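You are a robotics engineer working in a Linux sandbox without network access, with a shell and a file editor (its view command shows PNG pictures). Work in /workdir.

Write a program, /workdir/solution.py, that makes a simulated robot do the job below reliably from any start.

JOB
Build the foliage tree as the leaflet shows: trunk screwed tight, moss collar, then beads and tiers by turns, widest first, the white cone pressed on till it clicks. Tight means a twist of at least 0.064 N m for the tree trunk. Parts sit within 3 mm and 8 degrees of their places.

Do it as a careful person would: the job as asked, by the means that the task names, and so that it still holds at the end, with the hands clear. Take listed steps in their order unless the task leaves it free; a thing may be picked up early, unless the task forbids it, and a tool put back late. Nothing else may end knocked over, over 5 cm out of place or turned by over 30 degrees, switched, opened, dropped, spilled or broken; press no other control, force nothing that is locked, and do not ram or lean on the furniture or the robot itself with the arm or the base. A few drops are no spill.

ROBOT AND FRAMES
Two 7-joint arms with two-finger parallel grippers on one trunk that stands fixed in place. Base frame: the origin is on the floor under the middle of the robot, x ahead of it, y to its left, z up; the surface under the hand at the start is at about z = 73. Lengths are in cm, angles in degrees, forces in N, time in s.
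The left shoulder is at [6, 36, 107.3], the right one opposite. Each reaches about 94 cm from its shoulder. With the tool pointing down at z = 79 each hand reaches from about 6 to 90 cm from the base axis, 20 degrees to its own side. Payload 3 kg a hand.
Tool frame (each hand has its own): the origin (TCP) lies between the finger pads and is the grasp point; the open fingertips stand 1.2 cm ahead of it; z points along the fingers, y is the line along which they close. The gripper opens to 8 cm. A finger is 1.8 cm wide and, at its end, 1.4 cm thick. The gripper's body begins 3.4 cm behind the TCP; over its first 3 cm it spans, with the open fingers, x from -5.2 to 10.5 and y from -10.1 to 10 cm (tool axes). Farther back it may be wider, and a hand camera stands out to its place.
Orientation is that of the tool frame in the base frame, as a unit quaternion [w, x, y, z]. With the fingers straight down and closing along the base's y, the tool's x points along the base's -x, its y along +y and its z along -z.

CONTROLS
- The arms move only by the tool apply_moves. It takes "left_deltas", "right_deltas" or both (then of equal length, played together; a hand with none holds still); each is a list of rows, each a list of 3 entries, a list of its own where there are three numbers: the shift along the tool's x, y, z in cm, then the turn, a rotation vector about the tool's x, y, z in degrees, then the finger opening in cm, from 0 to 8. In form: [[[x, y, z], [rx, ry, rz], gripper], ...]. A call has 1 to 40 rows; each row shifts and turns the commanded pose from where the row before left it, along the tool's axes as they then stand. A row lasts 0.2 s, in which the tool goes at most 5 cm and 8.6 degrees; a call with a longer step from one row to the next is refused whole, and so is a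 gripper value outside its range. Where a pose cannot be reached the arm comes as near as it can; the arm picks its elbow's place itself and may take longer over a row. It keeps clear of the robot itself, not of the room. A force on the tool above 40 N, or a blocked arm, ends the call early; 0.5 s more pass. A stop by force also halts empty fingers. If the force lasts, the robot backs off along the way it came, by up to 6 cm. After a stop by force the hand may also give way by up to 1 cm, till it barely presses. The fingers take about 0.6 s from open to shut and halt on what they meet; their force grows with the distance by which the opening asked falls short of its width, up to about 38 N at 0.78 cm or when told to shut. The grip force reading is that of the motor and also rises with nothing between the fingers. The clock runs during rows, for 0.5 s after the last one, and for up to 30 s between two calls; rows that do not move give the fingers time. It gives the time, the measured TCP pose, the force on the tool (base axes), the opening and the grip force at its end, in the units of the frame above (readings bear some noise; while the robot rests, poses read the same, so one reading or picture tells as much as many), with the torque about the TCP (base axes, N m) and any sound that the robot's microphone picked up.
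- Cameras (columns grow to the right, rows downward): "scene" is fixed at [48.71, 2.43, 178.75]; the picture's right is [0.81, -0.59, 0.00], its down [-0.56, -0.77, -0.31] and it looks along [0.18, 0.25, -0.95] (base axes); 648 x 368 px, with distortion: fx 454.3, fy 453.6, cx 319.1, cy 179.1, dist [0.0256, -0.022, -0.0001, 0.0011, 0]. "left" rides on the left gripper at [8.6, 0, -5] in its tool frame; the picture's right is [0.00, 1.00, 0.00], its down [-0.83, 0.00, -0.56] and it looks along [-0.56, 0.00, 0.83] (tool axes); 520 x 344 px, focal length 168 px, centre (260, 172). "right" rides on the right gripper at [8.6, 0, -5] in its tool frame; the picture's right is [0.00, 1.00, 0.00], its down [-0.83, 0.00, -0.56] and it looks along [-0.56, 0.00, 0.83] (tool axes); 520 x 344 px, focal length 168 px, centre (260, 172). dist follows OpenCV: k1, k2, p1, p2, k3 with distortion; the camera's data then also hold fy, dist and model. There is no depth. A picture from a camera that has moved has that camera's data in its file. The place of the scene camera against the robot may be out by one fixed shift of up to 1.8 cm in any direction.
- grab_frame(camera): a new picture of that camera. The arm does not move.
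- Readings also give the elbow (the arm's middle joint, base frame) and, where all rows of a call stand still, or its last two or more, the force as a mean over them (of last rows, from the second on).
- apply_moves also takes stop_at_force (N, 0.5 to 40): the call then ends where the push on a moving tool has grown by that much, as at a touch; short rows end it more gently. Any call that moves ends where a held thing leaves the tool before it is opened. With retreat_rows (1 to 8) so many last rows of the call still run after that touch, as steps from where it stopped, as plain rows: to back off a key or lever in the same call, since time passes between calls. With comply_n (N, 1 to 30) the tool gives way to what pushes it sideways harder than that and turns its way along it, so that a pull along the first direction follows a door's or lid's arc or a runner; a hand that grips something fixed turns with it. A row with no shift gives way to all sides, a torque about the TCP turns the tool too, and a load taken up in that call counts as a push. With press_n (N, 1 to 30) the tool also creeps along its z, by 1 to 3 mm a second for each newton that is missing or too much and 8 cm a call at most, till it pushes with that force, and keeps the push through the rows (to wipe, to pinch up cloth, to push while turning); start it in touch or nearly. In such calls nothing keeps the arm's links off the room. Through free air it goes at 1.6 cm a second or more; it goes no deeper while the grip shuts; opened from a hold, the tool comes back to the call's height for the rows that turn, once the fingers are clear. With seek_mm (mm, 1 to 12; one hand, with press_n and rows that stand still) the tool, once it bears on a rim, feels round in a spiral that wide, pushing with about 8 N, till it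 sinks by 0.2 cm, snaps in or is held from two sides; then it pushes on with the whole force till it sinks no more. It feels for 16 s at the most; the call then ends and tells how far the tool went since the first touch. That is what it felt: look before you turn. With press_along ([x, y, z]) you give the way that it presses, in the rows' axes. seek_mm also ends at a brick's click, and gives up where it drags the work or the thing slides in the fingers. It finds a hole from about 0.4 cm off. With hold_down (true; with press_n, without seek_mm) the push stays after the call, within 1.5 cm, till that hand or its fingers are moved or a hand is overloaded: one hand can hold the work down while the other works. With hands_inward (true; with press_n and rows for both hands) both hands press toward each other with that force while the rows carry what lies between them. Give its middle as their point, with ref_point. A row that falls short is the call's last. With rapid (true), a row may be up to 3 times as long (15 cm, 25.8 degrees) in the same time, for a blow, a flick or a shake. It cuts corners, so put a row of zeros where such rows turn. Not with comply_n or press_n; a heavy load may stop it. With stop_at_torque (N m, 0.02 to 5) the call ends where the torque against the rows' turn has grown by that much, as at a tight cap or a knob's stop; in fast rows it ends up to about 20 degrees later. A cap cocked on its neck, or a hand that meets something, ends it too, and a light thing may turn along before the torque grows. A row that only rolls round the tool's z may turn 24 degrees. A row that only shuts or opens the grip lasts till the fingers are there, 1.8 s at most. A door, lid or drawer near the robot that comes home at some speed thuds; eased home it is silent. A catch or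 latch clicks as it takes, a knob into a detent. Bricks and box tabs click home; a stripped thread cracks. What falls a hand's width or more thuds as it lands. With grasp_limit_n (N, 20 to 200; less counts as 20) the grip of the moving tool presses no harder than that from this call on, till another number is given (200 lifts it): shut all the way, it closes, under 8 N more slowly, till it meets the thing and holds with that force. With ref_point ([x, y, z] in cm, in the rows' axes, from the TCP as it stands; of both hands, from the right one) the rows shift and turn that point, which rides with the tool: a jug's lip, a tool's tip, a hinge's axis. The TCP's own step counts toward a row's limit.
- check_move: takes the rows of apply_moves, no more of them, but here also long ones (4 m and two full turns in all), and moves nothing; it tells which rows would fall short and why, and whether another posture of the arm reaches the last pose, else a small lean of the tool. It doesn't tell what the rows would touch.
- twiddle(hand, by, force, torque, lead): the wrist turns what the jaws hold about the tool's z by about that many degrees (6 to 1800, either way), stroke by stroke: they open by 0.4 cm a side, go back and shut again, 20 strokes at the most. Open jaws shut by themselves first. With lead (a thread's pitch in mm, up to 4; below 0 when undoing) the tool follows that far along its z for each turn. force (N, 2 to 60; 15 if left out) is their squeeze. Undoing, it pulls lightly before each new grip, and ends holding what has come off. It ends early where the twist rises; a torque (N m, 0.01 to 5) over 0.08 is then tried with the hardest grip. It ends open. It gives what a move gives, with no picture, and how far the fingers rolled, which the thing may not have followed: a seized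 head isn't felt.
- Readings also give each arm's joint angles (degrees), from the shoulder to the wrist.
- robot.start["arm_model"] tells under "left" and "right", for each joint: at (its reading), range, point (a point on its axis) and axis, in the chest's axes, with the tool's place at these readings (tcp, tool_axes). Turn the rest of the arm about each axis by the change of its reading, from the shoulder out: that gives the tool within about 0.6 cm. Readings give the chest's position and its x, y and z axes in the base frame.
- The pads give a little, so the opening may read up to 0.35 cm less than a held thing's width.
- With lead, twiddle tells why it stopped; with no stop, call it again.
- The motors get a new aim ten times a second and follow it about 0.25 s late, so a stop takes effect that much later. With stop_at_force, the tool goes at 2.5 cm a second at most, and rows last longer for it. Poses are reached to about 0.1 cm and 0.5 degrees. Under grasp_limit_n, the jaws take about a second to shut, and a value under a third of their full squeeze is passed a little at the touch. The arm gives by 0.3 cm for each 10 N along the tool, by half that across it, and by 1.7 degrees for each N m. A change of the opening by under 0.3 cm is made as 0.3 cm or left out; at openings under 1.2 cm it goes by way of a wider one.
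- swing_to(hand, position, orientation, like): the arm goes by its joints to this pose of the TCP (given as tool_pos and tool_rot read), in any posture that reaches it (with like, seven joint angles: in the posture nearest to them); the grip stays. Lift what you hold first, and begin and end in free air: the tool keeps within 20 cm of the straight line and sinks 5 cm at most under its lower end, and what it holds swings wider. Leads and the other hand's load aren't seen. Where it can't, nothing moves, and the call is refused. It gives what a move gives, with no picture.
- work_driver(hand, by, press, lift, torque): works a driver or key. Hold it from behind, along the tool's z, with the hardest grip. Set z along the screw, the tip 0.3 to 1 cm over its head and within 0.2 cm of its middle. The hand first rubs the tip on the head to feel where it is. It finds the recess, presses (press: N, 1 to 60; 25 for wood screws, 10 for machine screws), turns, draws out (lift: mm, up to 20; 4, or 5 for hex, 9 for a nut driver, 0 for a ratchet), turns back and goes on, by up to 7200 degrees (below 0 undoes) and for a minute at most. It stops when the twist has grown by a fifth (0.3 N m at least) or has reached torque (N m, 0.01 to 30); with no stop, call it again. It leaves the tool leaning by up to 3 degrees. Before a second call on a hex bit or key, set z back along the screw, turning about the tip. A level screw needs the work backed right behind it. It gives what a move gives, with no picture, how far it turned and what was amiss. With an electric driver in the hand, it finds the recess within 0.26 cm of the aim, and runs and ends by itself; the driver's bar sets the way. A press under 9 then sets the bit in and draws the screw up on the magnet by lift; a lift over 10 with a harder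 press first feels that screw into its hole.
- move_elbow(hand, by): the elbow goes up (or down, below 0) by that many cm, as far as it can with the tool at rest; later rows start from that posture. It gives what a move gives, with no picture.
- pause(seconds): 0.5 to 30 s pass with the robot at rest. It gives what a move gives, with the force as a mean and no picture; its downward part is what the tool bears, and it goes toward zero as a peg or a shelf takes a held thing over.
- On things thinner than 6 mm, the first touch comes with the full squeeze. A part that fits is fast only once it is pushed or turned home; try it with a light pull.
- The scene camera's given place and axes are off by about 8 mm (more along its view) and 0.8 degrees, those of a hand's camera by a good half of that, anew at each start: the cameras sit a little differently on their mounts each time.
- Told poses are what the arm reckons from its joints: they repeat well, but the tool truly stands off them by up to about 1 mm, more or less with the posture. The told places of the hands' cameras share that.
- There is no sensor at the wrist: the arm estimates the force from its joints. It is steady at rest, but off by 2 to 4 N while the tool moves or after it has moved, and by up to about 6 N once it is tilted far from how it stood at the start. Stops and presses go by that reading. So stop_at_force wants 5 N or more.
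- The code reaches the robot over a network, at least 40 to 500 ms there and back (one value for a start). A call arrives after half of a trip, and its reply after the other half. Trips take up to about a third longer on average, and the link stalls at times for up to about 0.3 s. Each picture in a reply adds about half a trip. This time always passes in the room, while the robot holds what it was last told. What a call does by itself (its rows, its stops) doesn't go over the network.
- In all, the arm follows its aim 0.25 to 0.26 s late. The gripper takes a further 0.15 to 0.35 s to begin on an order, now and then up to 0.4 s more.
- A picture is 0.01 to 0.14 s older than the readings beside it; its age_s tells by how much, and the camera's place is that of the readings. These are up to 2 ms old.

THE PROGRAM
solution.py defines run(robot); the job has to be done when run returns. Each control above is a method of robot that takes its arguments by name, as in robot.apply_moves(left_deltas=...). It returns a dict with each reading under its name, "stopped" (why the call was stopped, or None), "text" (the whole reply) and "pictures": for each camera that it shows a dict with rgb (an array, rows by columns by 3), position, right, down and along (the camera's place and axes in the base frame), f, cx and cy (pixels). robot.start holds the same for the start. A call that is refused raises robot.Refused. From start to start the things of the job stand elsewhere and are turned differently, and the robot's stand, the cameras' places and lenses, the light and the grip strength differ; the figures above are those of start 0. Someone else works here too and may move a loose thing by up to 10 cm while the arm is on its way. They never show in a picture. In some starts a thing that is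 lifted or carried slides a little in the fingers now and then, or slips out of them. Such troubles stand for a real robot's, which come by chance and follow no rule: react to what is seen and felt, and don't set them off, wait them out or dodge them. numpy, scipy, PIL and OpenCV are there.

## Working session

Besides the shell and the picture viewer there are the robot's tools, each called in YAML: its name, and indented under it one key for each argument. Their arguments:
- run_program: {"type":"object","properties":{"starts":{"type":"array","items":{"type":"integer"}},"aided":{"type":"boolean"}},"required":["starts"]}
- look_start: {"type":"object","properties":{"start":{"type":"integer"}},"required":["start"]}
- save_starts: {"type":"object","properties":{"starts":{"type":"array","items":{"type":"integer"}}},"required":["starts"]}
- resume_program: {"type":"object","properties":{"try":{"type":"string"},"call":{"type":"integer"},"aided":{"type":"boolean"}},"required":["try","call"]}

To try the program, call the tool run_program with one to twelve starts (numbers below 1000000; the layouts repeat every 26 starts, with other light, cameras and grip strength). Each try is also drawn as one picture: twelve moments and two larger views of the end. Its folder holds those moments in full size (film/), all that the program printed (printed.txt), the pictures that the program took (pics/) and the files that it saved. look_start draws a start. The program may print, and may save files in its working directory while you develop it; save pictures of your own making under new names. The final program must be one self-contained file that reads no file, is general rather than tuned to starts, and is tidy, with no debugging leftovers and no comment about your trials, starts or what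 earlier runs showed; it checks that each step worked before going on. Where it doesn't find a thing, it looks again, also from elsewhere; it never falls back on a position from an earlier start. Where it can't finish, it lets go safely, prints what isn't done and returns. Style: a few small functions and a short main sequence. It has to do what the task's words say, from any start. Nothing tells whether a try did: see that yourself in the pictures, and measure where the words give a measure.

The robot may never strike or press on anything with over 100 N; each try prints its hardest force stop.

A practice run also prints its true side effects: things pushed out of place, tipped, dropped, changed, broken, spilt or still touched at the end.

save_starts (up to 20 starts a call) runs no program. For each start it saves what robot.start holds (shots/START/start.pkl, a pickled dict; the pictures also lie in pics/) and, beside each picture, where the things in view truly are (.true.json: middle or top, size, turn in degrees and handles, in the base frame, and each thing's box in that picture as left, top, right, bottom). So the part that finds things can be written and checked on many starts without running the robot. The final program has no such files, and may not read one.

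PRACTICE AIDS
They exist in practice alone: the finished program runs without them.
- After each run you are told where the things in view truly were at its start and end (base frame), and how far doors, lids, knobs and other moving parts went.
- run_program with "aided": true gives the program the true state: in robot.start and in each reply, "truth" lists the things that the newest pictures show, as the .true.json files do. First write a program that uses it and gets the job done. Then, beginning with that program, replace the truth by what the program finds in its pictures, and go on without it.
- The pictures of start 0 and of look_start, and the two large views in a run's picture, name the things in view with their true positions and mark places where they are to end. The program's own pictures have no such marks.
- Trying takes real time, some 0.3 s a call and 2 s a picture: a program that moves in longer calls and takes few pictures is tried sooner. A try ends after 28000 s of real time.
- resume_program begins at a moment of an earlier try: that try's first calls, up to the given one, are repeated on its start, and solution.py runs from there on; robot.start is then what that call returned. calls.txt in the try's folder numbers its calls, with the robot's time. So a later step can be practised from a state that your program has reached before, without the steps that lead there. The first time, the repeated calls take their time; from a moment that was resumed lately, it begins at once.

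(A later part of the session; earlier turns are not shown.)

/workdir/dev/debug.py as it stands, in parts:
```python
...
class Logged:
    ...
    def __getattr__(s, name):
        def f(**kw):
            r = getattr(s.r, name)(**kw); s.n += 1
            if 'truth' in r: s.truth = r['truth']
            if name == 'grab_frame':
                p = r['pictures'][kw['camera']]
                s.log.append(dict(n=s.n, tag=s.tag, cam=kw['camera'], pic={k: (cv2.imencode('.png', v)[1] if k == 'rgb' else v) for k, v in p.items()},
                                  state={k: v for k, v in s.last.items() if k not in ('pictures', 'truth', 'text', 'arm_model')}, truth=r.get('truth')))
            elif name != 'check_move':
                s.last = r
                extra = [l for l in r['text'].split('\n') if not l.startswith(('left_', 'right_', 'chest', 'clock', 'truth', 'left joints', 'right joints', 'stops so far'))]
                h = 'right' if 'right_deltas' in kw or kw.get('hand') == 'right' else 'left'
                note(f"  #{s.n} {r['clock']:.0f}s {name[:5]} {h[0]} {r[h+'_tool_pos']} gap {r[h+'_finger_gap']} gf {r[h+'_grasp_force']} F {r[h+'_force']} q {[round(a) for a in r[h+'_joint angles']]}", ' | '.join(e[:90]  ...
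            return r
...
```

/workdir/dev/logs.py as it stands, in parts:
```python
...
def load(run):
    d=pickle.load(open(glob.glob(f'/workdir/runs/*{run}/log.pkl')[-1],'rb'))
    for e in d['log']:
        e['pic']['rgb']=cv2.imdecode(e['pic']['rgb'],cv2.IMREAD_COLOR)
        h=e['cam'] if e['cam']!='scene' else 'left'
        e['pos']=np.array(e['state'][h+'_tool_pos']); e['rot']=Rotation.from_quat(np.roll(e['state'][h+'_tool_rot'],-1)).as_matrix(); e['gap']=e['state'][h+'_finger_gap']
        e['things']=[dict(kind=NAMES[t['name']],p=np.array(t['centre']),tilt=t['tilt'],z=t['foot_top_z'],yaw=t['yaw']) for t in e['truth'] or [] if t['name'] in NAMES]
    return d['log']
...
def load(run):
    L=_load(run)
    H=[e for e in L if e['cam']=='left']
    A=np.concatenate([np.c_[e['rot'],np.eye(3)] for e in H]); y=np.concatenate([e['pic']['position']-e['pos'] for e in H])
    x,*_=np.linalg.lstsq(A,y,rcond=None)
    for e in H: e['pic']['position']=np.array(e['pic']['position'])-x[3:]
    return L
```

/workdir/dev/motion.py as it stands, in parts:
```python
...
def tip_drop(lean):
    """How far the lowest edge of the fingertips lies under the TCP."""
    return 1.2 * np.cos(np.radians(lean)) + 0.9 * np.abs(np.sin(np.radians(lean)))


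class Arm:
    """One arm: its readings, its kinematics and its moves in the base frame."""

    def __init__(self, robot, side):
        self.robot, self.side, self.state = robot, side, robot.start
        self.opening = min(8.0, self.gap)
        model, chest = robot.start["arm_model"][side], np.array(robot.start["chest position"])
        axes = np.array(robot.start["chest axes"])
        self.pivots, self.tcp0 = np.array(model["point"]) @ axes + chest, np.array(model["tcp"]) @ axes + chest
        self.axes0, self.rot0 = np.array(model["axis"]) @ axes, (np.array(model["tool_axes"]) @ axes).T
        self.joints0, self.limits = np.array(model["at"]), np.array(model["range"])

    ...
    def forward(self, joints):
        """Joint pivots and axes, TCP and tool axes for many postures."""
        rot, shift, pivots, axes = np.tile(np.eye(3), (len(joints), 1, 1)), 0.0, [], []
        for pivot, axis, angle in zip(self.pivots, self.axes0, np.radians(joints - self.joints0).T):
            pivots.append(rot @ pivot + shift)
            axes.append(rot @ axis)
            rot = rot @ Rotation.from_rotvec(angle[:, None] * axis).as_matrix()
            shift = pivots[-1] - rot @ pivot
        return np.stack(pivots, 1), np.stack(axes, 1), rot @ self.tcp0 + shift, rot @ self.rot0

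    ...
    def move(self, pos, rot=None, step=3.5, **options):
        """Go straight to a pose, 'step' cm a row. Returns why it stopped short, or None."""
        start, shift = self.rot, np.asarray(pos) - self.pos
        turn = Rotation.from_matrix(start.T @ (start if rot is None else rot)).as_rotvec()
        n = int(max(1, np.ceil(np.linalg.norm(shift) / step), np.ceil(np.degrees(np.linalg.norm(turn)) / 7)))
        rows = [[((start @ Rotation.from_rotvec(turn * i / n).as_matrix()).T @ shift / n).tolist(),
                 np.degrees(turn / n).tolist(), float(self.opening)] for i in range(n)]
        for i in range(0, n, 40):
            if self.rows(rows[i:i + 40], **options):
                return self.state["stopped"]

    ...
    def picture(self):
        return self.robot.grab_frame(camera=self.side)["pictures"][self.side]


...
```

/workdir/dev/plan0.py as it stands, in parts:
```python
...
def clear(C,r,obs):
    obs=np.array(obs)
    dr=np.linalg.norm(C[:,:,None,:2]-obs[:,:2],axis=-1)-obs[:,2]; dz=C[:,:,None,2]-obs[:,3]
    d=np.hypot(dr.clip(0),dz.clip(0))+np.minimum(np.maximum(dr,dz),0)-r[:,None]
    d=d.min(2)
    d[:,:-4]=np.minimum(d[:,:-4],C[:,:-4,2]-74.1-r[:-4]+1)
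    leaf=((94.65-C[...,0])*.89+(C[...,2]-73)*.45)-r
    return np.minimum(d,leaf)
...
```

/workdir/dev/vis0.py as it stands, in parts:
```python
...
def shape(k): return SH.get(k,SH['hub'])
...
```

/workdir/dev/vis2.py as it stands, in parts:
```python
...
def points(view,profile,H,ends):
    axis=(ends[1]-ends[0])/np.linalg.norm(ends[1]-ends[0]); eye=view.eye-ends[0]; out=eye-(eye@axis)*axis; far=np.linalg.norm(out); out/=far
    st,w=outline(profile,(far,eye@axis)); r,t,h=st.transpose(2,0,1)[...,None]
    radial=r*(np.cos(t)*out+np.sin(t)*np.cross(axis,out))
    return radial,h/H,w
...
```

```bash
mkdir -p /workdir/src && cd /workdir/src && cat > a_head.py <<'E'
"""Builds the foliage tree with the left arm, guided by that hand's camera. Lengths in cm, angles in degrees."""
from collections import namedtuple

import cv2
import numpy as np
from scipy.optimize import least_squares
from scipy.spatial.transform import Rotation
from scipy.stats import qmc

UP = np.array([0.0, 0.0, 1.0])
LEVEL = np.eye(3)[:2]


class Setback(Exception):
    """A step that went wrong; a fresh look at the board may mend it."""


def require(condition, complaint):
    if not condition:
        raise Setback(complaint)


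def unit(vector):
    return vector / np.linalg.norm(vector)


def bearing(vector):
    return np.degrees(np.arctan2(vector[1], vector[0]))


def apart(a, b):
    """Distance seen from above."""
    return np.linalg.norm(a[..., :2] - b[..., :2], axis=-1)


# ------------------------------------------------------------------------------------------------------------ the kit

# All parts are round. rest: how high the foot (of a tier, its hub's) stands over the board; width: between the
# fingers; tips: the fingertips' level over the foot; profile: (radius, level) along the part's surface.
Kind = namedtuple("Kind", "name colours radius height rest width tips profile")


def drum(radius, height, bevel):
    return (0, 0), (radius - bevel, 0), (radius, bevel), (radius, height - bevel), (radius - bevel, height), (0, height)


def tier(name, colour, radius, rest):
    return Kind(name + " tier", (colour,), radius, 1.4, rest, 3.0, 0.8, ((1.4, 1.33), (0.9, 1.33), (0.9, 0.4)))


BASE = Kind("base", ("grey",), 5.6, 4.0, 0, 11.2, 0, drum(5.6, 4.0, 0.1))
TRUNK = Kind("trunk", ("brown",), 0.8, 15.2, 0, 1.6, 11.4,
             ((0, 0), (0.8, 0), (0.8, 13.85), (0.65, 14), (0.36, 14), (0.36, 15.1), (0.26, 15.2), (0, 15.2)))
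TIP = TRUNK._replace(profile=((0.8, 11.5),) + TRUNK.profile[2:])
COLLAR = Kind("moss collar", ("lime",), 2.7, 1.0, 0, 5.4, 0.2, drum(2.7, 1.0, 0.17))
BEAD = Kind("bead", ("brown",), 1.3, 1.2, 0, 2.6, 0.2, drum(1.3, 1.2, 0.17))
TIERS = (tier("widest", "green", 7.5, 0.9), tier("wide", "teal", 6.4, 0.3), tier("middle", "green", 5.3, 0.9),
         tier("narrow", "teal", 4.3, 0.3), tier("narrowest", "green", 3.3, 0.8))
CONE = Kind("white cone", ("gold", "grey"), 1.05, 4.2, 0, 2.1, 0.2,
            ((0, 0), (0.95, 0), (1.05, 0.1), (1.05, 1.35), (0.5, 1.4), (0.9, 2), (1.05, 2.6), (0.7, 3.7), (0, 4.2)))
ORDER = (TRUNK, COLLAR) + tuple(kind for each in TIERS for kind in (BEAD, each)) + (CONE,)
BOARD_TOP, HOLDER, STUD, SHOULDER = 74.1, 3.0, 1.4, 14.0  # first guess at the board's level; heights of the rest


class Part(namedtuple("Part", "kind ends")):
    """A part with the middles of its foot and top."""

    foot = property(lambda self: self.ends[0])
    axis = property(lambda self: unit(self.ends[1] - self.ends[0]))
    stands = property(lambda self: self.axis[2] > 0.7)

    @classmethod
    def at(cls, kind, foot, axis=UP):
        return cls(kind, foot + np.outer([0, kind.height], axis))

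    def columns(self):
        """Upright cylinders (x, y, radius, top) that cover it."""
        if self.stands:
            return [(*self.foot[:2], self.kind.radius, self.ends[1, 2])]
        return [(x, y, self.kind.radius, z + self.kind.radius) for x, y, z in np.linspace(*self.ends, 8)]


E
cat > b_vision.py <<'E'
# ------------------------------------------------------------------------------------------------------------- vision

# Tones (see View) less that of the board's wood.
COLOURS = {"wood": (0, 0, 0.02), "shade": (0.06, 0.05, -0.3), "table": (1.05, 0.49, -0.16), "lime": (1, -0.4, -0.03),
           "green": (0.8, 0, -0.32), "teal": (1.5, 0.2, -0.12), "grey": (0.36, 0.22, -0.08),
           "brown": (-0.35, 0, -0.42), "gold": (-0.45, -0.5, -0.26)}
WOOD = np.array([-0.36, -0.28, 2.58])
PITCH = 0.25
SCATTER = np.r_[np.zeros((1, 6)), 2 * qmc.Halton(6, scramble=False).random(1200) - 1]


class View:
    """A picture of the hand camera, as tones (greenness, blueness, brightness), with the tool pose it was taken at."""

    def __init__(self, picture, pos, rot, mount):
        red, green, blue = np.log(cv2.GaussianBlur(picture["rgb"].astype(np.float32), (0, 0), 0.6) + 12).T
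        self.tone = np.ascontiguousarray(np.array([3 * (green - red), blue - green, green / 2]).T)
        self.focal, self.centre = picture["f"], np.array([picture["cx"], picture["cy"]]) - 0.5
        self.pos, self.rot = pos, rot
        self.remount(mount)
        self.open = np.ones(self.tone.shape[:2], np.float32)
        self.open[int(self.project(pos + rot @ [1.3, 0, 1.6])[1]):] = 0  # the fingers

    def remount(self, mount):
        """Set the camera's place and turn (a rotation vector) in the tool frame."""
        self.eye, self.axes = self.pos + self.rot @ mount[:3], self.rot @ Rotation.from_rotvec(mount[3:]).as_matrix()

    def project(self, points):
        seen = (points - self.eye) @ self.axes
        return (self.focal * seen[..., :2] / seen[..., 2:].clip(0.1) + self.centre).astype(np.float32)

    def read(self, image, points):
        return cv2.remap(image, self.project(points), None, cv2.INTER_LINEAR)

    def hide(self, x, y, radius, top, floor):
        turn = np.linspace(0, 2 * np.pi, 16)
        rims = [np.c_[x + radius * np.cos(turn), y + radius * np.sin(turn), np.full(16, z)] for z in (floor, top)]
        cv2.fillConvexPoly(self.open, cv2.convexHull(self.project(np.concatenate(rims)).astype(np.int32)), 0)

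    def name_colours(self, wood):
        self.colour = np.argmin([np.sum((self.tone - wood - tone) ** 2, 2) for tone in COLOURS.values()], 0)

    def shows(self, colours):
        return np.isin(self.colour, [list(COLOURS).index(name) for name in colours]) * self.open


def chart(middle, reach, level):
    """A level grid of points."""
    x, y = np.meshgrid(*(np.arange(m - r, m + r, PITCH) for m, r in zip(middle[:2], reach)))
    return np.dstack([x, y, np.full_like(x, level)])


def likeness(views, kind, grid, span=0.0, heading=0.0):
    """For each grid point: the share of the kind's colours on a disc (drawn out by span), less that around it."""
    radius = max(0.92 * kind.radius, 0.8)
    x, y = (chart((0, 0), [span + radius + 2] * 2, 0)[1:, 1:, :2] @ attitude(heading, 0)[:2, :2]).T
    out = np.hypot((np.abs(x) - span).clip(0), y).T - radius
    found = sum(view.read(view.shows(kind.colours), grid) for view in views)
    seen = sum(view.read(view.open, grid) for view in views) + 0.1
    inside, around = (cv2.filter2D(found, -1, np.float32(area)) / cv2.filter2D(seen, -1, np.float32(area))
                      for area in (out < 0, (out > 0.3) & (out < 1.6)))
    return inside - around


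def strokes(part, eye):
    """The part's outline as seen from eye, in short strokes: offsets from its axis, levels (0 to 1) and weights."""
    height = (eye - part.foot) @ part.axis
    out = eye - part.foot - height * part.axis
    profile, along = np.array(part.kind.profile, float), np.linspace(0, 1, 7)
    rise = np.diff(profile, axis=0)
    # A band of the surface faces the eye where swing * cos(angle) + lift > 0.
    swing, lift = rise[:, 1] * np.linalg.norm(out), -rise[:, 0] * (height - profile[:-1, 1]) - rise[:, 1] * profile[:-1, 0]
    lines, weights = [], []
    for i, (radius, level) in enumerate(profile[:-1]):
        for angle in (np.arange(8 if i else 0)[:, None] + along) * np.pi / 4:
            before, after = swing[i - 1:i + 1, None] * np.cos(angle[1:] - np.pi / 48) + lift[i - 1:i + 1, None] > 0
            lines.append(np.broadcast_arrays(radius, level, angle))
            weights.append(((before | after) if part.kind in TIERS else (before ^ after)) * radius * np.pi / 4)
        pieces = int(1 + np.hypot(*rise[i]) / 2) if swing[i] > abs(lift[i]) else 0
        for share in (np.arange(pieces)[:, None] + along) / max(pieces, 1):
            for side in (-1, 1):
                lines.append([*(profile[i] + share[:, None] * rise[i]).T, np.full(7, side * np.arccos(-lift[i] / swing[i]))])
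                weights.append(np.full(6, np.hypot(*rise[i]) / pieces))
    shown = np.sum(weights, 1) > 0
    radius, level, angle = np.array(lines)[shown].transpose(1, 0, 2)[..., None]
    offsets = radius * (np.cos(angle) * unit(out) + np.sin(angle) * np.cross(part.axis, unit(out)))
    return offsets, level / part.kind.height, np.array(weights)[shown] / np.sum(weights)


def contrast(view, part, tries, gap):
    """How strongly the tone changes across the outline, with the part's ends at each of the tries."""
    offsets, levels, weights = strokes(part, view.eye)
    run = np.diff(view.project(part.foot + levels * (part.ends[1] - part.foot) + offsets), axis=1).reshape(-1, 2)
    across = np.float32(gap * run[:, ::-1] * [1, -1] / (np.linalg.norm(run, axis=1, keepdims=True) + 1e-6))
    offsets, levels = ((a[:, 1:] + a[:, :-1]).reshape(-1, a.shape[2]) / 2 for a in (offsets, levels))
    pixels = view.project(tries[:, :1] + levels * (tries[:, 1:] - tries[:, :1]) + offsets)
    one, other = (cv2.remap(view.tone, pixels + side * across, None, cv2.INTER_LINEAR, borderMode=cv2.BORDER_REPLICATE)
                  for side in (1, -1))
    step = (one - other).reshape(len(tries), *weights.shape, 3)
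    step *= weights[..., None] / np.sqrt(np.linalg.norm(step, axis=3, keepdims=True) + 1e-3)
    return np.linalg.norm(step.sum(2), axis=2).sum(1)


def fit(views, part, shifts=(), tilts=(), pivot=0.5):
    """Move the part within the shifts and tilts (of its top against its foot) till its outline lies on the views' edges."""
    ways = np.array([np.outer([1, 1], way) for way in shifts] + [np.outer([-pivot, 1 - pivot], way) for way in tilts])
    for spread, gap, count in ((1, 2.2, 300 * len(ways)), (0.3, 1.5, 400), (0.1, 1.5, 200), (0.03, 1.5, 200)):
        tries = part.ends + spread * np.tensordot(SCATTER[:count, :len(ways)], ways, 1)
        score = np.mean([contrast(view, part, tries, gap) for view in views], 0)
        part = Part(part.kind, tries[score.argmax()])
    return part, score.max()


def solve_mount(views, target, mount):
    """The camera's true mount, from views of one part whose level is known, and how far the views disagree."""
    told = mount
    for reach in (1.2, 0.3, 0.15):
        seen = []
        for view in views:
            found, score = fit([view], target, [*(reach * LEVEL), reach / 2 * unit(view.eye - target.foot)])
            require(score > 0.4, f"the {target.kind.name} has gone from its place")
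            seen.append((found.ends.mean(0) - view.eye) @ view.axes)

        def misfit(guess):
            for view in views:
                view.remount(guess[:6])
            due = np.array([(np.r_[guess[6:], target.ends[:, 2].mean()] - view.eye) @ view.axes for view in views])
            range_due, range_seen = (np.linalg.norm(points, axis=1, keepdims=True) for points in (due, seen))
            return np.r_[np.ravel(due / range_due - seen / range_seen) / 0.002, np.log(range_due / range_seen)[:, 0] / 0.01,
                         (guess[:6] - told) / np.repeat([0.5, 0.008], 3)]

        best = least_squares(misfit, np.r_[mount, target.foot[:2]], loss="soft_l1").x
        mount, target, worst = best[:6], Part.at(target.kind, np.r_[best[6:], target.foot[2]]), np.abs(misfit(best)).max()
    return mount, worst


E
cat > c_motion.py <<'E'
# ------------------------------------------------------------------------------------------------------------- motion

# Balls that cover the arm. Forearm: along it from the wrist, sideways, radius. Hand: tool x, y, z, radius.
FOREARM = np.array([(0, 0, 5.6), (0, 4, 5.6), (0, 7.5, 5.6), (-5, 9.5, 3.5), (-9, 9, 3.5), (-13, 8.5, 3.5),
                    (-18, 5, 5), (-22, 0, 6), (-28, 0, 6), (-34, 0, 6)], float)
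HAND = np.array([(0, 0, -24.5, 4.8), (0, 0, -20.7, 5), (0, 0, -16, 4.8), (0, 0, -13.5, 4.8), (0, 6.5, -13.5, 2.5),
                 (9.6, 0, -6.6, 2.2), (6, 0, -8.2, 1.5)]
                + [(0, y, z, r) for y in (-8, -5, -2, 2, 5, 8) for z, r in ((-5.7, 2.6), (-8, 3.2))])
YAWS = np.arange(-180, 180, 12.0)

# One of several tool poses offered: which, the room it leaves, the pose, and the joint angles high above it.
Stance = namedtuple("Stance", "index room pos rot posture")


def attitude(yaw, lean):
    """Tool axes for fingers down, the camera on the side yaw + 180, the hand leaning away from the camera's side."""
    angles = np.stack(np.broadcast_arrays(yaw, lean), -1)
    return Rotation.from_euler("ZY", angles, degrees=True).as_matrix() @ np.diag([-1.0, 1.0, -1.0])


def tip_drop(rot):
    """How far the lowest edge of the fingertips lies under the TCP."""
    return 1.2 * np.abs(rot[..., 2, 2]) + 0.9 * np.abs(rot[..., 2, 0])


class Arm:
    """One arm: its readings, its kinematics and its moves in the base frame."""

    pos = property(lambda self: np.array(self.state[self.side + "_tool_pos"]))
    rot = property(lambda self: Rotation.from_quat(np.roll(self.state[self.side + "_tool_rot"], -1)).as_matrix())
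    gap = property(lambda self: self.state[self.side + "_finger_gap"])
    joints = property(lambda self: np.array(self.state[self.side + "_joint angles"]))

    def __init__(self, robot, side):
        self.robot, self.side, self.state, self.opening = robot, side, robot.start, 8.0
        model, camera = robot.start["arm_model"][side], robot.start["pictures"][side]
        chest, axes = np.array(robot.start["chest position"]), np.array(robot.start["chest axes"])
        self.pivots, self.tcp0 = np.array(model["point"]) @ axes + chest, np.array(model["tcp"]) @ axes + chest
        self.axes0, self.rot0 = np.array(model["axis"]) @ axes, (np.array(model["tool_axes"]) @ axes).T
        self.joints0, self.limits = np.array(model["at"]), np.array(model["range"])
        self.shoulder = self.pivots[1]
        turn = Rotation.from_matrix(self.rot.T @ np.transpose([camera[axis] for axis in ("right", "down", "along")]))
        self.mount = np.r_[(camera["position"] - self.pos) @ self.rot, turn.as_rotvec()]

    def forward(self, joints):
        """Joint pivots and axes, TCP and tool axes for many postures."""
        rot, shift, pivots, axes = np.tile(np.eye(3), (len(joints), 1, 1)), 0.0, [], []
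        for pivot, axis, angle in zip(self.pivots, self.axes0, np.radians(joints - self.joints0).T):
            pivots.append(rot @ pivot + shift)
            axes.append(rot @ axis)
            rot = rot @ Rotation.from_rotvec(angle[:, None] * axis).as_matrix()
            shift = pivots[-1] - rot @ pivot
        return np.stack(pivots, 1), np.stack(axes, 1), rot @ self.tcp0 + shift, rot @ self.rot0

    def inverse(self, pos, rot, joints):
        """Postures near 'joints' for many poses, and how far each stays from the joint limits."""
        joints, mid = joints.copy(), self.limits[6].mean()
        for _ in range(16):
            pivots, axes, at, turned = self.forward(joints)
            miss = np.c_[(pos - at) / 20, Rotation.from_matrix(rot @ turned.swapaxes(1, 2)).as_rotvec()]
            jac = np.concatenate([np.cross(axes, at[:, None] - pivots) / 20, axes], 2)
            step = (jac @ np.linalg.solve(jac.swapaxes(1, 2) @ jac + 0.002 * np.eye(6), miss[..., None]))[..., 0]
            joints += np.degrees(step / np.maximum(1, 2 * np.abs(step).max(1, keepdims=True)))
            joints[:, 3] = joints[:, 3].clip(30, 170)
            joints[:, 6] = (joints[:, 6] - mid + 180) % 360 - 180 + mid
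        spare = np.minimum(joints - self.limits[:, 0], self.limits[:, 1] - joints).min(1)
        spare = np.minimum(spare, 1.5 * (joints[:, 3] - 33))
        return joints, np.where(np.linalg.norm(miss, axis=1) < 0.005, spare, -99)

    def clearance(self, joints, opening, columns, floor, wall):
        """The least gap between the arm and the columns (x, y, radius, top), the floor and the wall (a plane)."""
        pivots, axes, pos, rot = self.forward(joints)
        along = axes[:, 4] * np.sign(np.sum(axes[:, 4] * (pivots[:, 4] - pivots[:, 3]), 1))[:, None]
        fingers = [(0, s * (opening / 2 + y), z, r) for s in (-1, 1) for y, z, r in ((0.7, 0, 1), (1.6, -2.2, 1.2))]
        hand, columns = np.r_[HAND, fingers], np.array(columns)
        balls = np.concatenate([pivots[:, None, 4] + FOREARM[:, :2] @ np.stack([along, -axes[:, 5]], 1),
                                pos[:, None] + hand[:, :3] @ rot.swapaxes(1, 2)], 1)
        out, over = apart(balls[:, :, None], columns) - columns[:, 2], balls[:, :, None, 2] - columns[:, 3]
        gap = (np.hypot(out.clip(0), over.clip(0)) + np.maximum(out, over).clip(None, 0)).min(2)
        gap[:, :-4] = np.minimum(gap[:, :-4], balls[:, :-4, 2] - floor + 1)
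        gap = np.minimum(gap, balls @ wall[:3] + wall[3]) - np.r_[FOREARM[:, 2], hand[:, 3]]
        return np.minimum(gap[:, :-4].min(1), 1 + 3 * gap[:, -4:].min(1))  # the fingers need less room

    def plan(self, places, rots, cost, high, opening, *room):
        """The tool poses that the arm can come down to from the level 'high', as stances, best first."""
        index, elbow = np.repeat(np.arange(len(rots)), 3), np.tile([-35, 0, 35], len(rots))
        pos, rot, sense = places[index], rots[index], self.axes0[0, 2]
        heading, seed = bearing((pos - self.shoulder).T), np.tile([0.0, 45, 0, 90, 0, 40, 0], (len(index), 1))
        seed[:, 0], seed[:, 2] = sense * heading - 0.7 * elbow, elbow
        seed[:, 6] = sense * (heading + 90 - bearing(rot[:, :, 1].T))
        low, spare_low = self.inverse(pos, rot, seed)
        above, spare = self.inverse(np.c_[pos[:, :2], np.full(len(pos), high)], rot, low)
        spare, gap = np.minimum(spare, spare_low), self.clearance(low, opening, *room)
        score = (np.minimum(gap, 3) + 0.1 * np.minimum(gap, 5) + 0.04 * np.minimum(spare, 25) - cost[index]
                 - 0.008 * np.abs(low[:, 2]) - 0.001 * np.abs(above - self.joints).max(1))
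        return [Stance(index[i], gap[i], pos[i], rot[i], above[i]) for i in np.argsort(-score) if spare[i] > 8 and gap[i] > 0.8]

    def rows(self, rows, **options):
        self.state = self.robot.apply_moves(**{self.side + "_deltas": rows}, **options)
        return self.state["stopped"]

    def move(self, pos, rot=None, step=3.5, **options):
        """Go straight to a pose, 'step' cm a row. Returns why it stopped short, or None."""
        start, shift = self.rot, pos - self.pos
        turn = Rotation.from_matrix(start.T @ (start if rot is None else rot)).as_rotvec()
        n = int(max(1, np.ceil(np.linalg.norm(shift) / step), np.ceil(np.degrees(np.linalg.norm(turn)) / 7)))
        rows = [[((start @ Rotation.from_rotvec(turn * i / n).as_matrix()).T @ shift / n).tolist(),
                 np.degrees(turn / n).tolist(), float(self.opening)] for i in range(n)]
        return next(filter(None, (self.rows(rows[i:i + 40], **options) for i in range(0, n, 40))), None)

    def go(self, pos, rot=None):
        """A move through free air."""
        require(not self.move(pos, rot), self.state["stopped"])

    def feel(self, drop, step=0.25, force=6):
        """Go down slowly till the hand or its load touches."""
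        return self.move(self.pos - drop * UP, step=step, stop_at_force=force)

    def rest(self):
        self.state = self.robot.pause(seconds=0.5)

    def settle(self, pos, rot, point=np.zeros(3)):
        """Bring a point of the tool to pos as exactly as the arm can."""
        for turn in (rot, None, None):
            self.go(pos - (self.rot if turn is None else turn) @ point, turn)
            self.rest()
            if apart(self.pos + self.rot @ point, pos) < 0.05:
                break

    def swing(self, stance, high):
        """Rise to the level 'high' and go over to above the stance."""
        if self.pos[2] < high - 1:
            self.go(np.r_[self.pos[:2], high])
        self.state = self.robot.swing_to(hand=self.side, position=[*stance.pos[:2].tolist(), float(high)], like=stance.posture.tolist(),
                                         orientation=np.roll(Rotation.from_matrix(stance.rot).as_quat(), 1).tolist())
        require(not self.state["stopped"], self.state["stopped"])

    def grip(self, opening):
        self.opening = min(opening, 8)
        self.rows([[[0, 0, 0], [0, 0, 0], float(self.opening)]])

    def look(self):
        self.rest()
        return View(self.robot.grab_frame(camera=self.side)["pictures"][self.side], self.pos, self.rot, self.mount)


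E
python - <<'E'
import pickle,numpy as np
d=pickle.load(open('/workdir/shots/0/start.pkl','rb'))
for h in ('left','right'): print(d['arm_model'][h]['range'],d['arm_model'][h]['point'][:2],d['arm_model'][h]['axis'][0])
E
grep -h "twidd" ../runs/010_start102/printed.txt | cut -c1-400; grep -h "snap" ../runs/010_start102/printed.txt | cut -c1-300
```

```text
[[-164.0, 164.0], [-99.0, 99.0], [-164.0, 164.0], [6.0, 174.0], [-164.0, 164.0], [-33.0, 179.0], [-209.0, 119.0]] [[6.0, 36.0, 0.0], [6.0, 36.0, 0.0]] [0.0, 0.0, -1.0]
[[-164.0, 164.0], [-99.0, 99.0], [-164.0, 164.0], [6.0, 174.0], [-164.0, 164.0], [-33.0, 179.0], [-209.0, 119.0]] [[6.0, -36.0, 0.0], [6.0, -36.0, 0.0]] [0.0, 0.0, 1.0]
  #97 188s twidd l [67.7, 27.43, 90.8] gap 2.55 gf 0.1 F [1.2, 0.3, 0.4] q [-18, 27, 28, 111, -18, 46, -183] fingers rolled: 910.0 | strokes: 6
  #98 212s twidd l [67.75, 27.42, 90.78] gap 2.55 gf 0.1 F [-1.1, 1.5, 1.1] q [-12, 26, 21, 111, -13, 45, -117] fingers rolled: 162.0 | strokes: 3 | stopped: the twist at the wrist rose to the torque asked for
  #373 555s apply l [67.69, 27.43, 93.71] gap 1.99 gf 39.1 F [-3.0, -0.1, 3.6] q [8, 26, 0, 101, -1, 63, -3] heard: snap | stopped in row 15 (left hand): the force on the tool changed by as much as was asked; the 
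```

```bash
cd /workdir/src && cat > d_job.py <<'E'
# ------------------------------------------------------------------------------------------------------------ the job

AROUND = [np.zeros(2)] + [r * np.array([np.cos(a), np.sin(a)]) for r, n in ((0.16, 6), (0.32, 9))
                          for a in np.linspace(0, 2 * np.pi, n, endpoint=False)]


def grips(part):
    """The TCP places and tool axes that hold the part, and a cost for each."""
    kind = part.kind
    if part.stands:
        yaws, leans, point = YAWS, np.arange(-10, 41, 10), part.foot + kind.tips * part.axis
    else:
        yaws, leans = bearing(part.axis) + np.array([0, 180, -30, 30, 150, 210]), np.arange(-30, 51, 10)
        point = part.foot + min(kind.tips + 1.5, kind.height - 0.6) * part.axis - min(kind.radius - 0.2, 0.8) * UP
    yaw, lean = (a.ravel() for a in np.meshgrid(yaws, leans))
    rots = attitude(yaw, lean)
    cost = 0.025 * np.abs(lean - (0 if kind is TRUNK else 15)) + 2 * np.abs(part.axis @ rots)[:, 1] * (not part.stands)
    return point + tip_drop(rots)[:, None] * UP, rots, cost


def in_tool(part, pos, rot):
    return Part(part.kind, (part.ends - pos) @ rot)


class Job:
    """What is known of the board and the parts, and the steps of the work."""

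    high = property(lambda self: self.floor + 29)
    seat = property(lambda self: self.tree(self.done + 1)[-1])
    load = property(lambda self: Part(self.held.kind, self.arm.pos + self.held.ends @ self.arm.rot.T))
    holding = property(lambda self: self.held is not None and self.arm.gap > 0.6 * self.held.kind.width)

    def __init__(self, robot):
        self.robot, self.arm, self.done = robot, Arm(robot, "left"), 0
        self.floor, self.wall, self.ahead = BOARD_TOP, np.array([0, 0, 0, 99]), np.array([1.0, 0, 0])
        self.middle = self.half = self.wood = self.base = self.holder = self.held = self.source = None
        self.views, self.loose, self.fixed, self.calibrated = [], [], [(0, 0, 0, 0)], False

    def tree(self, count):
        """The base and the first 'count' parts at their places."""
        parts, level = [Part.at(BASE, np.r_[self.base, self.floor])], self.floor + BASE.height
        for kind in ORDER[:count]:
            parts.append(Part.at(kind, np.r_[self.base, level]))
            level += kind.height * (kind is not TRUNK)
        return parts

    def plan(self, places, rots, cost, opening, things):
        columns = self.fixed + [column for thing in things for column in thing.columns()]
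        return self.arm.plan(places, rots, cost, self.high, opening, columns, self.floor, self.wall)

    def others(self, part, built=None):
        return [other for other in self.loose if other is not part] + self.tree(self.done if built is None else built)

    # Looking

    def hover(self, pos, lean, things=()):
        """Bring the empty hand to pos, the fingers pointing down and away from the robot."""
        rots = attitude(YAWS, lean)
        stances = self.plan(np.tile(pos, (len(rots), 1)), rots, -4 * rots[:, :, 2] @ self.ahead / np.sin(np.radians(lean)), 8, things)
        require(stances, "the arm can't get to where it would look from")
        self.arm.swing(stances[0], self.high)

    def look_down(self, middle):
        self.hover(np.r_[middle[:2], self.high] - 14 * self.ahead, 30)
        return self.arm.look()

    def look_twice(self):
        """Two views, from left and right of where the hand is."""
        pos, rot, views = self.arm.pos, self.arm.rot, []
        for side in (-4, 4):
            self.arm.go(pos + side * rot[:, 1], rot)
            views.append(self.arm.look())
        return views

    def find_board(self):
        """The board is the largest patch of light wood; the leaflet stands behind it and leans back."""
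        for aim in self.arm.shoulder + [(66, -10, 0), (66, -45, 0), (60, 25, 0)]:
            for _ in range(3):
                view, grid = self.look_down(aim), chart(aim, (40, 60), self.floor)
                tone = view.read(view.tone, grid)
                wood = (np.linalg.norm((tone - WOOD) * [1, 1, 0.3], axis=2) < 0.33) & (view.read(view.open, grid) > 0.9)
                count, patches = cv2.connectedComponents(cv2.morphologyEx(np.uint8(wood), cv2.MORPH_OPEN, np.ones((5, 5))))
                patch = patches == 1 + np.argmax(np.bincount(patches.ravel(), minlength=2)[1:])
                if patch.sum() * PITCH ** 2 < 400:
                    break
                corners = cv2.boxPoints(cv2.minAreaRect(np.float32(grid[patch][:, :2])))
                short, long = sorted(np.diff(corners[:3], axis=0), key=np.linalg.norm)
                self.middle, self.half = np.r_[corners.mean(0), 0], np.linalg.norm([short, long], axis=1) / 2
                self.ahead, self.wood = np.r_[unit(short) * np.sign(short[0]), 0], np.median(tone[patch], 0)
                if apart(aim, self.middle) < 4:
                    normal = 0.45 * UP - 0.89 * self.ahead
                    self.wall = np.r_[normal, -normal @ (self.middle + (self.half[0] + 2) * self.ahead + (self.floor - 1) * UP)]
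                    return
                aim = self.middle
        self.middle = None
        raise Setback("the board is not in sight")

    def margin(self, points):
        """How far inside the board's edge the points lie."""
        return np.min(self.half - np.abs((points - self.middle) @ np.c_[self.ahead, np.cross(UP, self.ahead)]), -1)

    def spot(self, kind, level, span=0.0):
        """The likeliest place for a thing of this kind (lying, with span) in the overhead views, its heading and its likeness."""
        grid = chart(self.middle, np.abs(np.c_[self.ahead, np.cross(UP, self.ahead)][:2]) @ self.half + 10, self.floor + level)
        doubt = 0.1 * (self.margin(grid) < 0) + sum(apart(grid, other.foot) < 2 for other in self.loose)
        headings = np.arange(0, 180 if span else 1, 10)
        score = np.array([likeness(self.views, kind, grid, span, heading) - doubt for heading in headings])
        i, row, column = np.unravel_index(score.argmax(), score.shape)
        return np.r_[grid[row, column, :2], self.floor], headings[i], score.max()

    def hide(self, columns):
        for view in self.views:
            for column in columns:
                view.hide(*column, self.floor)

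    def survey(self):
        """Look over the whole board for the tree and the parts that are still loose."""
        along = 0.55 * self.half[1] * np.cross(UP, self.ahead)
        self.views, self.loose = [self.look_down(self.middle + side * along) for side in (0, 1, -1)], []
        for view in self.views:
            view.name_colours(self.wood)
        crowned = TIERS[0] in ORDER[:self.done]
        foot, _, score = self.spot(TIERS[0]._replace(colours=("green", "teal")), 6.5) if crowned else self.spot(BASE, 2.5)
        require(score > 0.4, "the tree's base is not in sight")
        if self.base is None or apart(foot, self.base) > 1.5:
            self.base = foot[:2]
        self.hide([column for part in self.tree(self.done) for column in part.columns()] + self.fixed[1:])
        if not self.done:
            self.find_trunk()
        for kind in sorted(ORDER[max(1, self.done):], key=lambda kind: -kind.radius):
            foot, _, score = self.spot(kind, 0.55 * (kind.rest + kind.height))
            if score > 0.35:
                self.loose.append(Part.at(kind, foot + kind.rest * UP))
                self.hide([(*foot[:2], 1.2, self.floor + 2)] if kind in TIERS else [])

    def find_trunk(self):
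        foot, _, upright = self.spot(TRUNK, 11)
        middle, heading, lying = self.spot(TRUNK, TRUNK.radius, span=7)
        require(max(upright, lying) > 0.35, "the trunk is not in sight")
        if upright > lying:
            trunk = Part.at(TRUNK, foot + (BASE.height + 0.4) * UP * (apart(foot, self.base) < 2))
            if self.holder is None:
                self.holder, self.fixed = foot, self.fixed + [(*foot[:2], 3, self.floor + HOLDER)]
        else:
            axis = -attitude(heading, 0)[:, 0]
            trunk = Part.at(TRUNK, middle + TRUNK.radius * UP - TRUNK.height / 2 * axis, axis)
        self.loose.append(trunk)
        self.hide([(x, y, radius + 0.4, top) for x, y, radius, top in trunk.columns() + self.fixed[1:]])

    def examine(self, part):
        """How a loose part stands or lies, from the overhead views."""
        kind, shifts = part.kind, [*LEVEL, 1.5 * UP]
        if not part.stands:
            found = [fit(self.views, Part(kind, ends), shifts, 2 * np.eye(3)) for ends in (part.ends, part.ends[::-1])]
        else:
            found = [fit(self.views, part, shifts)]
        if kind in (BEAD, CONE) and found[0][1] < 0.45:
            for axis in attitude(np.arange(0, 360, 30), 0)[:, :, 0]:
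                lying = Part.at(kind, part.foot + kind.radius * UP - kind.height / 2 * axis, axis)
                found.append(fit(self.views, lying, shifts, [kind.height / 3 * np.cross(UP, axis)]))
        best = max(found, key=lambda each: each[1])[0]
        raised = best.foot[2] - part.foot[2]
        best = Part(kind, best.ends - raised * UP * (best.stands and abs(raised) < 0.6))
        self.loose = [best if other is part else other for other in self.loose]
        return best

    def calibrate(self):
        """Feel the board's level beside the collar, and find the camera's mount from views of it from two sides."""
        collar = next((part for part in self.loose if part.kind is COLLAR), None)
        require(collar, "the moss collar is not in sight")
        things = [Part(part.kind._replace(radius=part.kind.radius + 5 * (part.kind is TRUNK)), part.ends) for part in self.others(collar)]
        collar = fit(self.views, collar, [*(1.5 * LEVEL), 3 * UP])[0]
        places, rots, _ = grips(collar)
        stances = self.plan(places, rots, 3 * np.abs(rots[:, 2, 0]), 8, things)
        opposite = [stance for stance in stances if stance.rot[:, 1] @ stances[0].rot[:, 1] < -0.9]
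        require(opposite, "there is no room to look round the moss collar")
        views = []
        for stance in (stances[0], opposite[0]):
            self.arm.swing(stance, self.high)
            for side, rise in ((0, 16), (-5, 7), (5, 7), (0, 3)):
                self.arm.go(stance.pos + side * stance.rot[:, 1] + rise * UP, stance.rot)
                views.append(self.arm.look())
        require(self.arm.feel(5, step=0.15), "the fingers did not find the board")
        self.arm.rest()
        floor = self.arm.pos[2] - tip_drop(self.arm.rot)
        self.arm.go(self.arm.pos + 5 * UP)
        mount, worst = solve_mount(views, Part.at(COLLAR, np.r_[collar.foot[:2], floor]), self.arm.mount)
        require(worst < 6, "the views of the moss collar disagree")
        self.arm.mount, self.floor, self.calibrated = mount, floor, True

    def sight_tree(self):
        """Measure where the trunk stands. Returns the two views of the tree."""
        tip = Part(TIP, self.tree(1)[1].ends)
        self.hover(tip.ends[1] + 4 * UP, 15, self.others(None))
        self.arm.go(tip.ends[1] + 4 * UP)
        views = self.look_twice()
        tip, score = fit(views, tip, 1.2 * LEVEL)
        require(score > 0.45, "the trunk is not standing on the base")
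        self.base = tip.foot[:2]
        return views

    # Handling

    def deliveries(self, held, rot, goal, things):
        """The stances that bring a part, held with the tool axes rot, to its goal."""
        if goal.stands:
            yaws, rot = YAWS, Rotation.align_vectors(UP, rot @ held.axis)[0].as_matrix() @ rot
        else:
            yaws = bearing(goal.axis) - bearing(rot @ held.axis) + np.array([-20, 0, 20])
        rots = Rotation.from_rotvec(np.outer(yaws, UP), degrees=True).as_matrix() @ rot
        return self.plan(goal.foot - rots @ held.foot, rots, np.zeros(len(rots)), held.kind.width + 1.2, things)

    def choose(self, part, goal, things):
        """A stance in which to take the part so that it can be brought to its goal, or None."""
        for stance in self.plan(*grips(part), part.kind.width + 1.6, self.others(part))[:40:3]:
            held = in_tool(part, stance.pos, stance.rot)
            righted = goal.stands and not part.stands
            if not (righted and (abs(held.axis[1]) > 0.2 or held.axis[2] > 0.1)) and self.deliveries(held, stance.rot, goal, things):
                return stance

    def take(self, part, stance):
        """Look at the part from close by and grip it."""
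        arm, kind = self.arm, part.kind
        arm.swing(stance, self.high)
        arm.go(stance.pos + (7 if kind is TRUNK else 4.5) * UP, stance.rot)
        views = self.look_twice() if kind is TRUNK and part.stands else [arm.look()]
        part, score = fit(views, part, 0.8 * LEVEL, () if part.stands else [0.6 * np.cross(UP, part.axis)])
        require(score > 0.42, f"the {kind.name} has gone from its place")
        pos, rot = (each[stance.index] for each in grips(part)[:2])
        arm.opening = min(8, kind.width + 1.6)
        arm.settle(pos + (3 if kind is TRUNK else 1.2) * UP, rot)
        arm.feel(arm.pos[2] - pos[2], step=0.3)
        require(arm.pos[2] - pos[2] < 0.5, f"the fingers landed on something by the {kind.name}")
        arm.grip(0)
        require(-0.6 < arm.gap - kind.width < 0.3, f"the fingers missed the {kind.name}")
        self.source, self.held = part, Part(kind, in_tool(part, arm.pos, arm.rot).ends * [1, 0, 1])

    def carry(self, goal, level, things):
        """Bring the held part's foot over its goal, to the level given."""
        stances = self.deliveries(self.held, self.arm.rot, goal, things)
        require(stances, f"the {goal.kind.name} can't be brought to its place")
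        self.arm.swing(stances[0], self.high)
        self.arm.go(stances[0].pos + (level - goal.foot[2]) * UP, stances[0].rot)

    def check_hold(self):
        """See how the held part has slid or tipped in the fingers. Returns the view."""
        view, load = self.arm.look(), self.load
        tilts = LEVEL if load.kind is TRUNK else ()
        load, score = fit([view], Part(load.kind, load.ends - 0.5 * UP), [0.9 * UP], tilts, pivot=0.83)
        require(score > 0.3, f"the {load.kind.name} sits badly in the fingers")
        self.held = in_tool(load, self.arm.pos, self.arm.rot)
        return view

    def lower(self, goal, rim, passed):
        """Lower the held part from over a rim to its goal, feeling round till its foot gets under the level 'passed'."""
        rot, level = Rotation.align_vectors(goal.axis, self.load.axis)[0].as_matrix() @ self.arm.rot, rim + 0.6
        for offset in AROUND:
            self.arm.settle(np.r_[goal.foot[:2] + offset, level], rot, self.held.foot)
            self.arm.feel(level - goal.foot[2], step=0.2)
            require(self.holding, f"the {goal.kind.name} slipped out")
            if self.load.foot[2] < passed:
                return
            level = self.load.foot[2] + 0.4
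        raise Setback(f"the {goal.kind.name} does not go on")

    def release(self):
        """Let go, rise clear and open wide."""
        self.arm.grip(self.held.kind.width + 1.4 if self.held else max(self.arm.opening, self.arm.gap + 1.4))
        self.held = None
        self.arm.move(np.r_[self.arm.pos[:2], min(self.high, self.arm.pos[2] + 6)])
        self.arm.opening = 8

    def set_down(self, goal):
        """Put the held part on the board, or the trunk into its holder."""
        level = goal.foot[2]
        self.carry(goal, level + HOLDER + 1.5, self.others(None)[:0] + self.tree(self.done))
        if goal.kind is TRUNK and goal.stands:
            self.lower(goal, level + HOLDER + 0.5, level + 1.5)
        else:
            self.arm.feel(HOLDER + 1.7)
        self.release()

    def free_places(self, part):
        """Places on the board, well clear of the tree and all else, those nearest the shoulder first."""
        grid = chart(self.middle, (50, 50), self.floor)[::6, ::6].reshape(-1, 3)
        size = part.kind.radius if part.stands else part.kind.height / 2
        columns = np.array(self.fixed + [column for other in self.others(part) for column in other.columns()])
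        free = (apart(grid[:, None], columns) - columns[:, 2]).min(1) > size + 4
        grid = grid[free & (self.margin(grid) > size + 3) & (apart(grid, self.base) > size + 17)]
        return grid[np.argsort(apart(grid, self.arm.shoulder))]

    def relocate(self, part):
        """Move a part to where it is easy to take; one that lies is turned with its top toward the arm."""
        kind = part.kind
        for place in self.free_places(part)[:40:4]:
            axis = UP if part.stands else unit((self.arm.shoulder - place) * [1, 1, 0])
            goal = Part.at(kind, place + (kind.rest * UP if part.stands else kind.radius * UP - kind.height / 2 * axis), axis)
            stance = self.choose(part, goal, self.others(part))
            if stance:
                self.take(part, stance)
                self.loose = [other for other in self.loose if other is not part]
                return self.set_down(goal)
        raise Setback(f"the {kind.name} is out of the hand's reach")

    def cramped(self):
        """A part that can be taken now, but hardly once the tree stands."""
        for part in self.loose:
            now, later = (self.plan(*grips(part), part.kind.width + 1.6, [other for other in self.others(part, built)
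                          if not (built and other.kind is TRUNK and other in self.loose)]) for built in (0, len(ORDER) - 1))
            if part.kind is not TRUNK and now and not (later and later[0].room > 2):
                return part

    # Building

    def advance(self):
        """Look over the board and do the next thing."""
        if self.middle is None:
            self.find_board()
        self.survey()
        if not self.calibrated:
            return self.calibrate()
        cramped = None if self.done else self.cramped()
        if cramped:
            return self.relocate(self.examine(cramped))
        seat, tip = self.seat, self.floor + BASE.height + TRUNK.height
        kind = seat.kind
        goal = Part.at(kind, np.r_[self.base, seat.foot[2] - 0.2 if kind in (TRUNK, CONE) else
                                   max(seat.foot[2] + 0.25, tip - 3.9 - kind.tips)])
        parts = sorted((part for part in self.loose if part.kind is kind), key=lambda part: apart(part.foot, self.base))
        require(parts, f"the {kind.name} is not in sight")
        for part in map(self.examine, parts):
            things = [other for other in self.others(part) if other.kind is not TRUNK]
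            stance = self.choose(part, goal, things)
            if stance:
                self.take(part, stance)
                self.loose = [other for other in self.loose if other is not part]
                (self.mount_trunk if kind is TRUNK else self.mount_part)(goal, things)
                self.done += 1
                return
        self.relocate(part)

    def mount_trunk(self, goal, things):
        """Stand the trunk on the stud and screw it tight."""
        arm, stud = self.arm, self.floor + BASE.height + STUD
        self.carry(goal, stud + 2.5, things)
        base, score = fit([self.check_hold()], self.tree(0)[0], 1.2 * LEVEL)
        require(score > 0.35, "the base has gone from its place")
        self.base = base.foot[:2]
        self.lower(Part.at(TRUNK, np.r_[self.base, goal.foot[2]]), stud, stud - 0.5)
        self.release()
        pos = np.r_[self.base, goal.foot[2] + 13.1]
        stance = self.plan(np.tile(pos, (len(YAWS), 1)), attitude(YAWS, 0), 0 * YAWS, 4, things)[0]
        arm.swing(stance, self.high)
        arm.settle(pos + 4 * UP, stance.rot)
        arm.settle(pos, stance.rot)
        for _ in range(4):
            arm.state = self.robot.twiddle(hand=arm.side, by=1800, force=15, torque=0.11, lead=1.25)
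            if arm.state["stopped"]:
                break
        tight = "torque asked" in (arm.state["stopped"] or "")
        arm.opening = 8
        self.release()
        require(tight, "the trunk does not get tight")
        self.sight_tree()

    def mount_part(self, goal, things):
        """Thread a ring onto the trunk and let it slide home, or press the cone on."""
        arm, kind, shoulder = self.arm, goal.kind, self.floor + BASE.height + SHOULDER
        pin = shoulder + TRUNK.height - SHOULDER
        self.carry(goal, pin + 2.5, things)
        self.check_hold()
        self.lower(goal, pin, shoulder + (0.6 if kind is CONE else -0.6))
        if kind is CONE:
            arm.feel(1.5, step=0.1, force=25)
            require("snap" in arm.state["text"], "the cone does not click")
        else:
            arm.look()
        self.release()
        if kind is not CONE:
            self.sight_tree()

    def recover(self):
        """Put back what the hand still holds, and get it free."""
        try:
            if self.holding:
                self.set_down(self.source)
        except (Setback, self.robot.Refused):
            self.arm.feel(self.arm.pos[2] - self.floor, step=0.5)
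        self.release()


def run(robot):
    idle, job = Arm(robot, "right"), Job(robot)
    idle.move(idle.shoulder + [36, -6, 1])
    tries, complaint = 0, ""
    while job.done < len(ORDER) and tries < 12:
        done = job.done
        try:
            job.advance()
        except (Setback, robot.Refused) as trouble:
            complaint = str(trouble)
            print("Setback:", complaint)
            job.recover()
        tries = 0 if job.done > done else tries + 1
    job.arm.move(np.r_[job.arm.pos[:2], job.high + 4])
    job.arm.move(job.arm.shoulder + [42, 6, 1])
    left = ", ".join(kind.name for kind in ORDER[job.done:])
    print(f"Not done ({complaint}): {left}." if left else "The tree is built.")
E
cat > z_debug.py <<'E'


# ---------------------------------------------------------------- development logging
import pickle as _pickle, sys as _sys, time as _time, traceback as _tb
np.set_printoptions(precision=2, suppress=True, linewidth=200)
_LINES = []
_NAMES = {"moss collar": "moss collar", "spacer bead": "bead", "white cone topper": "white cone", "tree trunk": "trunk", "concrete tree base": "base",
          **{k + " tier": k + " tier" for k in ("widest", "wide", "middle", "narrow", "narrowest")}}
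def note(*a):
    _LINES.append(' '.join(map(str, a)))
def _where():
    f = _sys._getframe(2); out = []
    while f:
        n = f.f_code.co_name
        if n in vars(Job) and n != 'advance' or n == 'solve_mount': out.append(n)
        f = f.f_back
    return '/'.join(out[::-1])
class Logged:
    def __init__(s, robot):
        s.r = robot; s.start = robot.start; s.Refused = robot.Refused; s.last = robot.start; s.log = []; s.n = 0; s.fits = []
        s.truth = robot.start.get('truth')
    def __getattr__(s, name):
        def f(**kw):
            s.n += 1
            try: r = getattr(s.r, name)(**kw)
            except s.Refused as e:
                note(f'  #{s.n} {name} REFUSED {e}'); raise
            if r.get('truth') is not None: s.truth = r['truth']
            if name == 'grab_frame':
                p = r['pictures'][kw['camera']]
                s.log.append(dict(n=s.n, tag=_where(), cam=kw['camera'], done=JOB.done, mount=JOB.arm.mount, floor=JOB.floor, held=JOB.held and (JOB.held.kind.name, JOB.held.ends),
                                  pic={k: (cv2.imencode('.png', v)[1] if k == 'rgb' else v) for k, v in p.items()},
                                  state={k: v for k, v in s.last.items() if k not in ('pictures', 'truth', 'text', 'arm_model')}, truth=r.get('truth')))
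            elif name != 'check_move':
                s.last = r
                extra = [l for l in r['text'].split('\n') if not l.startswith(('left', 'right', 'chest', 'clock', 'truth', 'stops so far'))]
                h = 'right' if 'right_deltas' in kw or kw.get('hand') == 'right' else 'left'
                note(f"  #{s.n} {r['clock']:.0f}s {name[:5]} {_where()[-24:]} {r[h+'_tool_pos']} gap {r[h+'_finger_gap']} F {r[h+'_force']} q {[round(a) for a in r[h+'_joint angles']]}", ' | '.join(e[:70] for e in extra))
            return r
        return f
    def save(s):
        open('notes.txt', 'w').write('\n'.join(_LINES) + '\n')
        _pickle.dump(dict(log=s.log, fits=s.fits, start={k: v for k, v in s.start.items() if k != 'pictures'}), open('log.pkl', 'wb'))
def _true(kind, near):
    c = [t for t in LOG.truth or [] if _NAMES.get(t['name']) == kind.name]
    if not c: return ''
    t = min(c, key=lambda t: np.linalg.norm(np.array(t['centre']) - near.ends.mean(0)))
    return f"err {(near.ends.mean(0) - t['centre'])[:2]} top {near.ends[:, 2].max() - t['foot_top_z'][1]:.2f} tilt {t['tilt']}"
_fit = fit
def fit(views, part, *a, **k):
    p, sc = _fit(views, part, *a, **k); w = _where()
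    if 'solve_mount' not in w:
        note(f'FIT {w} {p.kind.name} pic{len(LOG.log) - 1} score {sc:.2f} foot {p.foot} moved {p.foot - part.foot} axis {p.axis}', _true(p.kind, p))
        LOG.fits.append(dict(tag=w, pic=len(LOG.log) - 1, views=len(views), kind=p.kind.name, start=part.ends, ends=p.ends, score=sc))
    return p, sc
_solve = solve_mount
def solve_mount(views, target, mount):
    m, w = _solve(views, target, mount); note('MOUNT', m[:3], np.degrees(m[3:] - mount[3:]), 'worst %.1f' % w, 'floor %.2f' % target.foot[2]); return m, w
def _wrap(name, after=None):
    old = getattr(Job, name)
    def new(self, *a, **k):
        r = old(self, *a, **k)
        if after: after(self, a, r)
        return r
    setattr(Job, name, new)
_init = Job.__init__
def _new_init(self, robot):
    global JOB
    JOB = self; _init(self, robot)
Job.__init__ = _new_init
_wrap('spot', lambda j, a, r: _SPOTS.append(f'{a[0].name[:9]}({r[0][0]:.1f},{r[0][1]:.1f}):{r[2]:.2f}'))
_SPOTS = []
_wrap('survey', lambda j, a, r: (note(f'SURVEY done={j.done} pic{len(LOG.log) - 1}', *_SPOTS), _SPOTS.clear()))
_wrap('find_board', lambda j, a, r: note('BOARD', j.middle, j.half, j.ahead, j.wood))
_wrap('choose', lambda j, a, r: note('CHOOSE', a[0].kind.name, a[0].foot, '->', a[1].foot, r and f'room {r.room:.1f} z {r.rot[:, 2]} q {r.posture.round()}'))
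_wrap('lower', lambda j, a, r: note('LOWERED', a[0].kind.name, j.load.foot, 'goal', a[0].foot))
_print = print
def print(*a):
    note('PRINT', *a); _print(f'[{LOG.n}]', *a)
_run = run
def run(robot):
    global LOG
    LOG = Logged(robot); t = _time.process_time()
    try: _run(LOG)
    except Exception: note(_tb.format_exc()); raise
    finally: note('CPU', _time.process_time() - t); LOG.save()
E
cat > ../build.sh <<'E'
#!/bin/bash
cd /workdir; cat src/[a-d]_*.py $1 $2 > solution.py; python -m py_compile solution.py; rm -rf __pycache__; wc -l solution.py
E
chmod +x ../build.sh; ../build.sh src/z_debug.py
```

```text
858 solution.py
```

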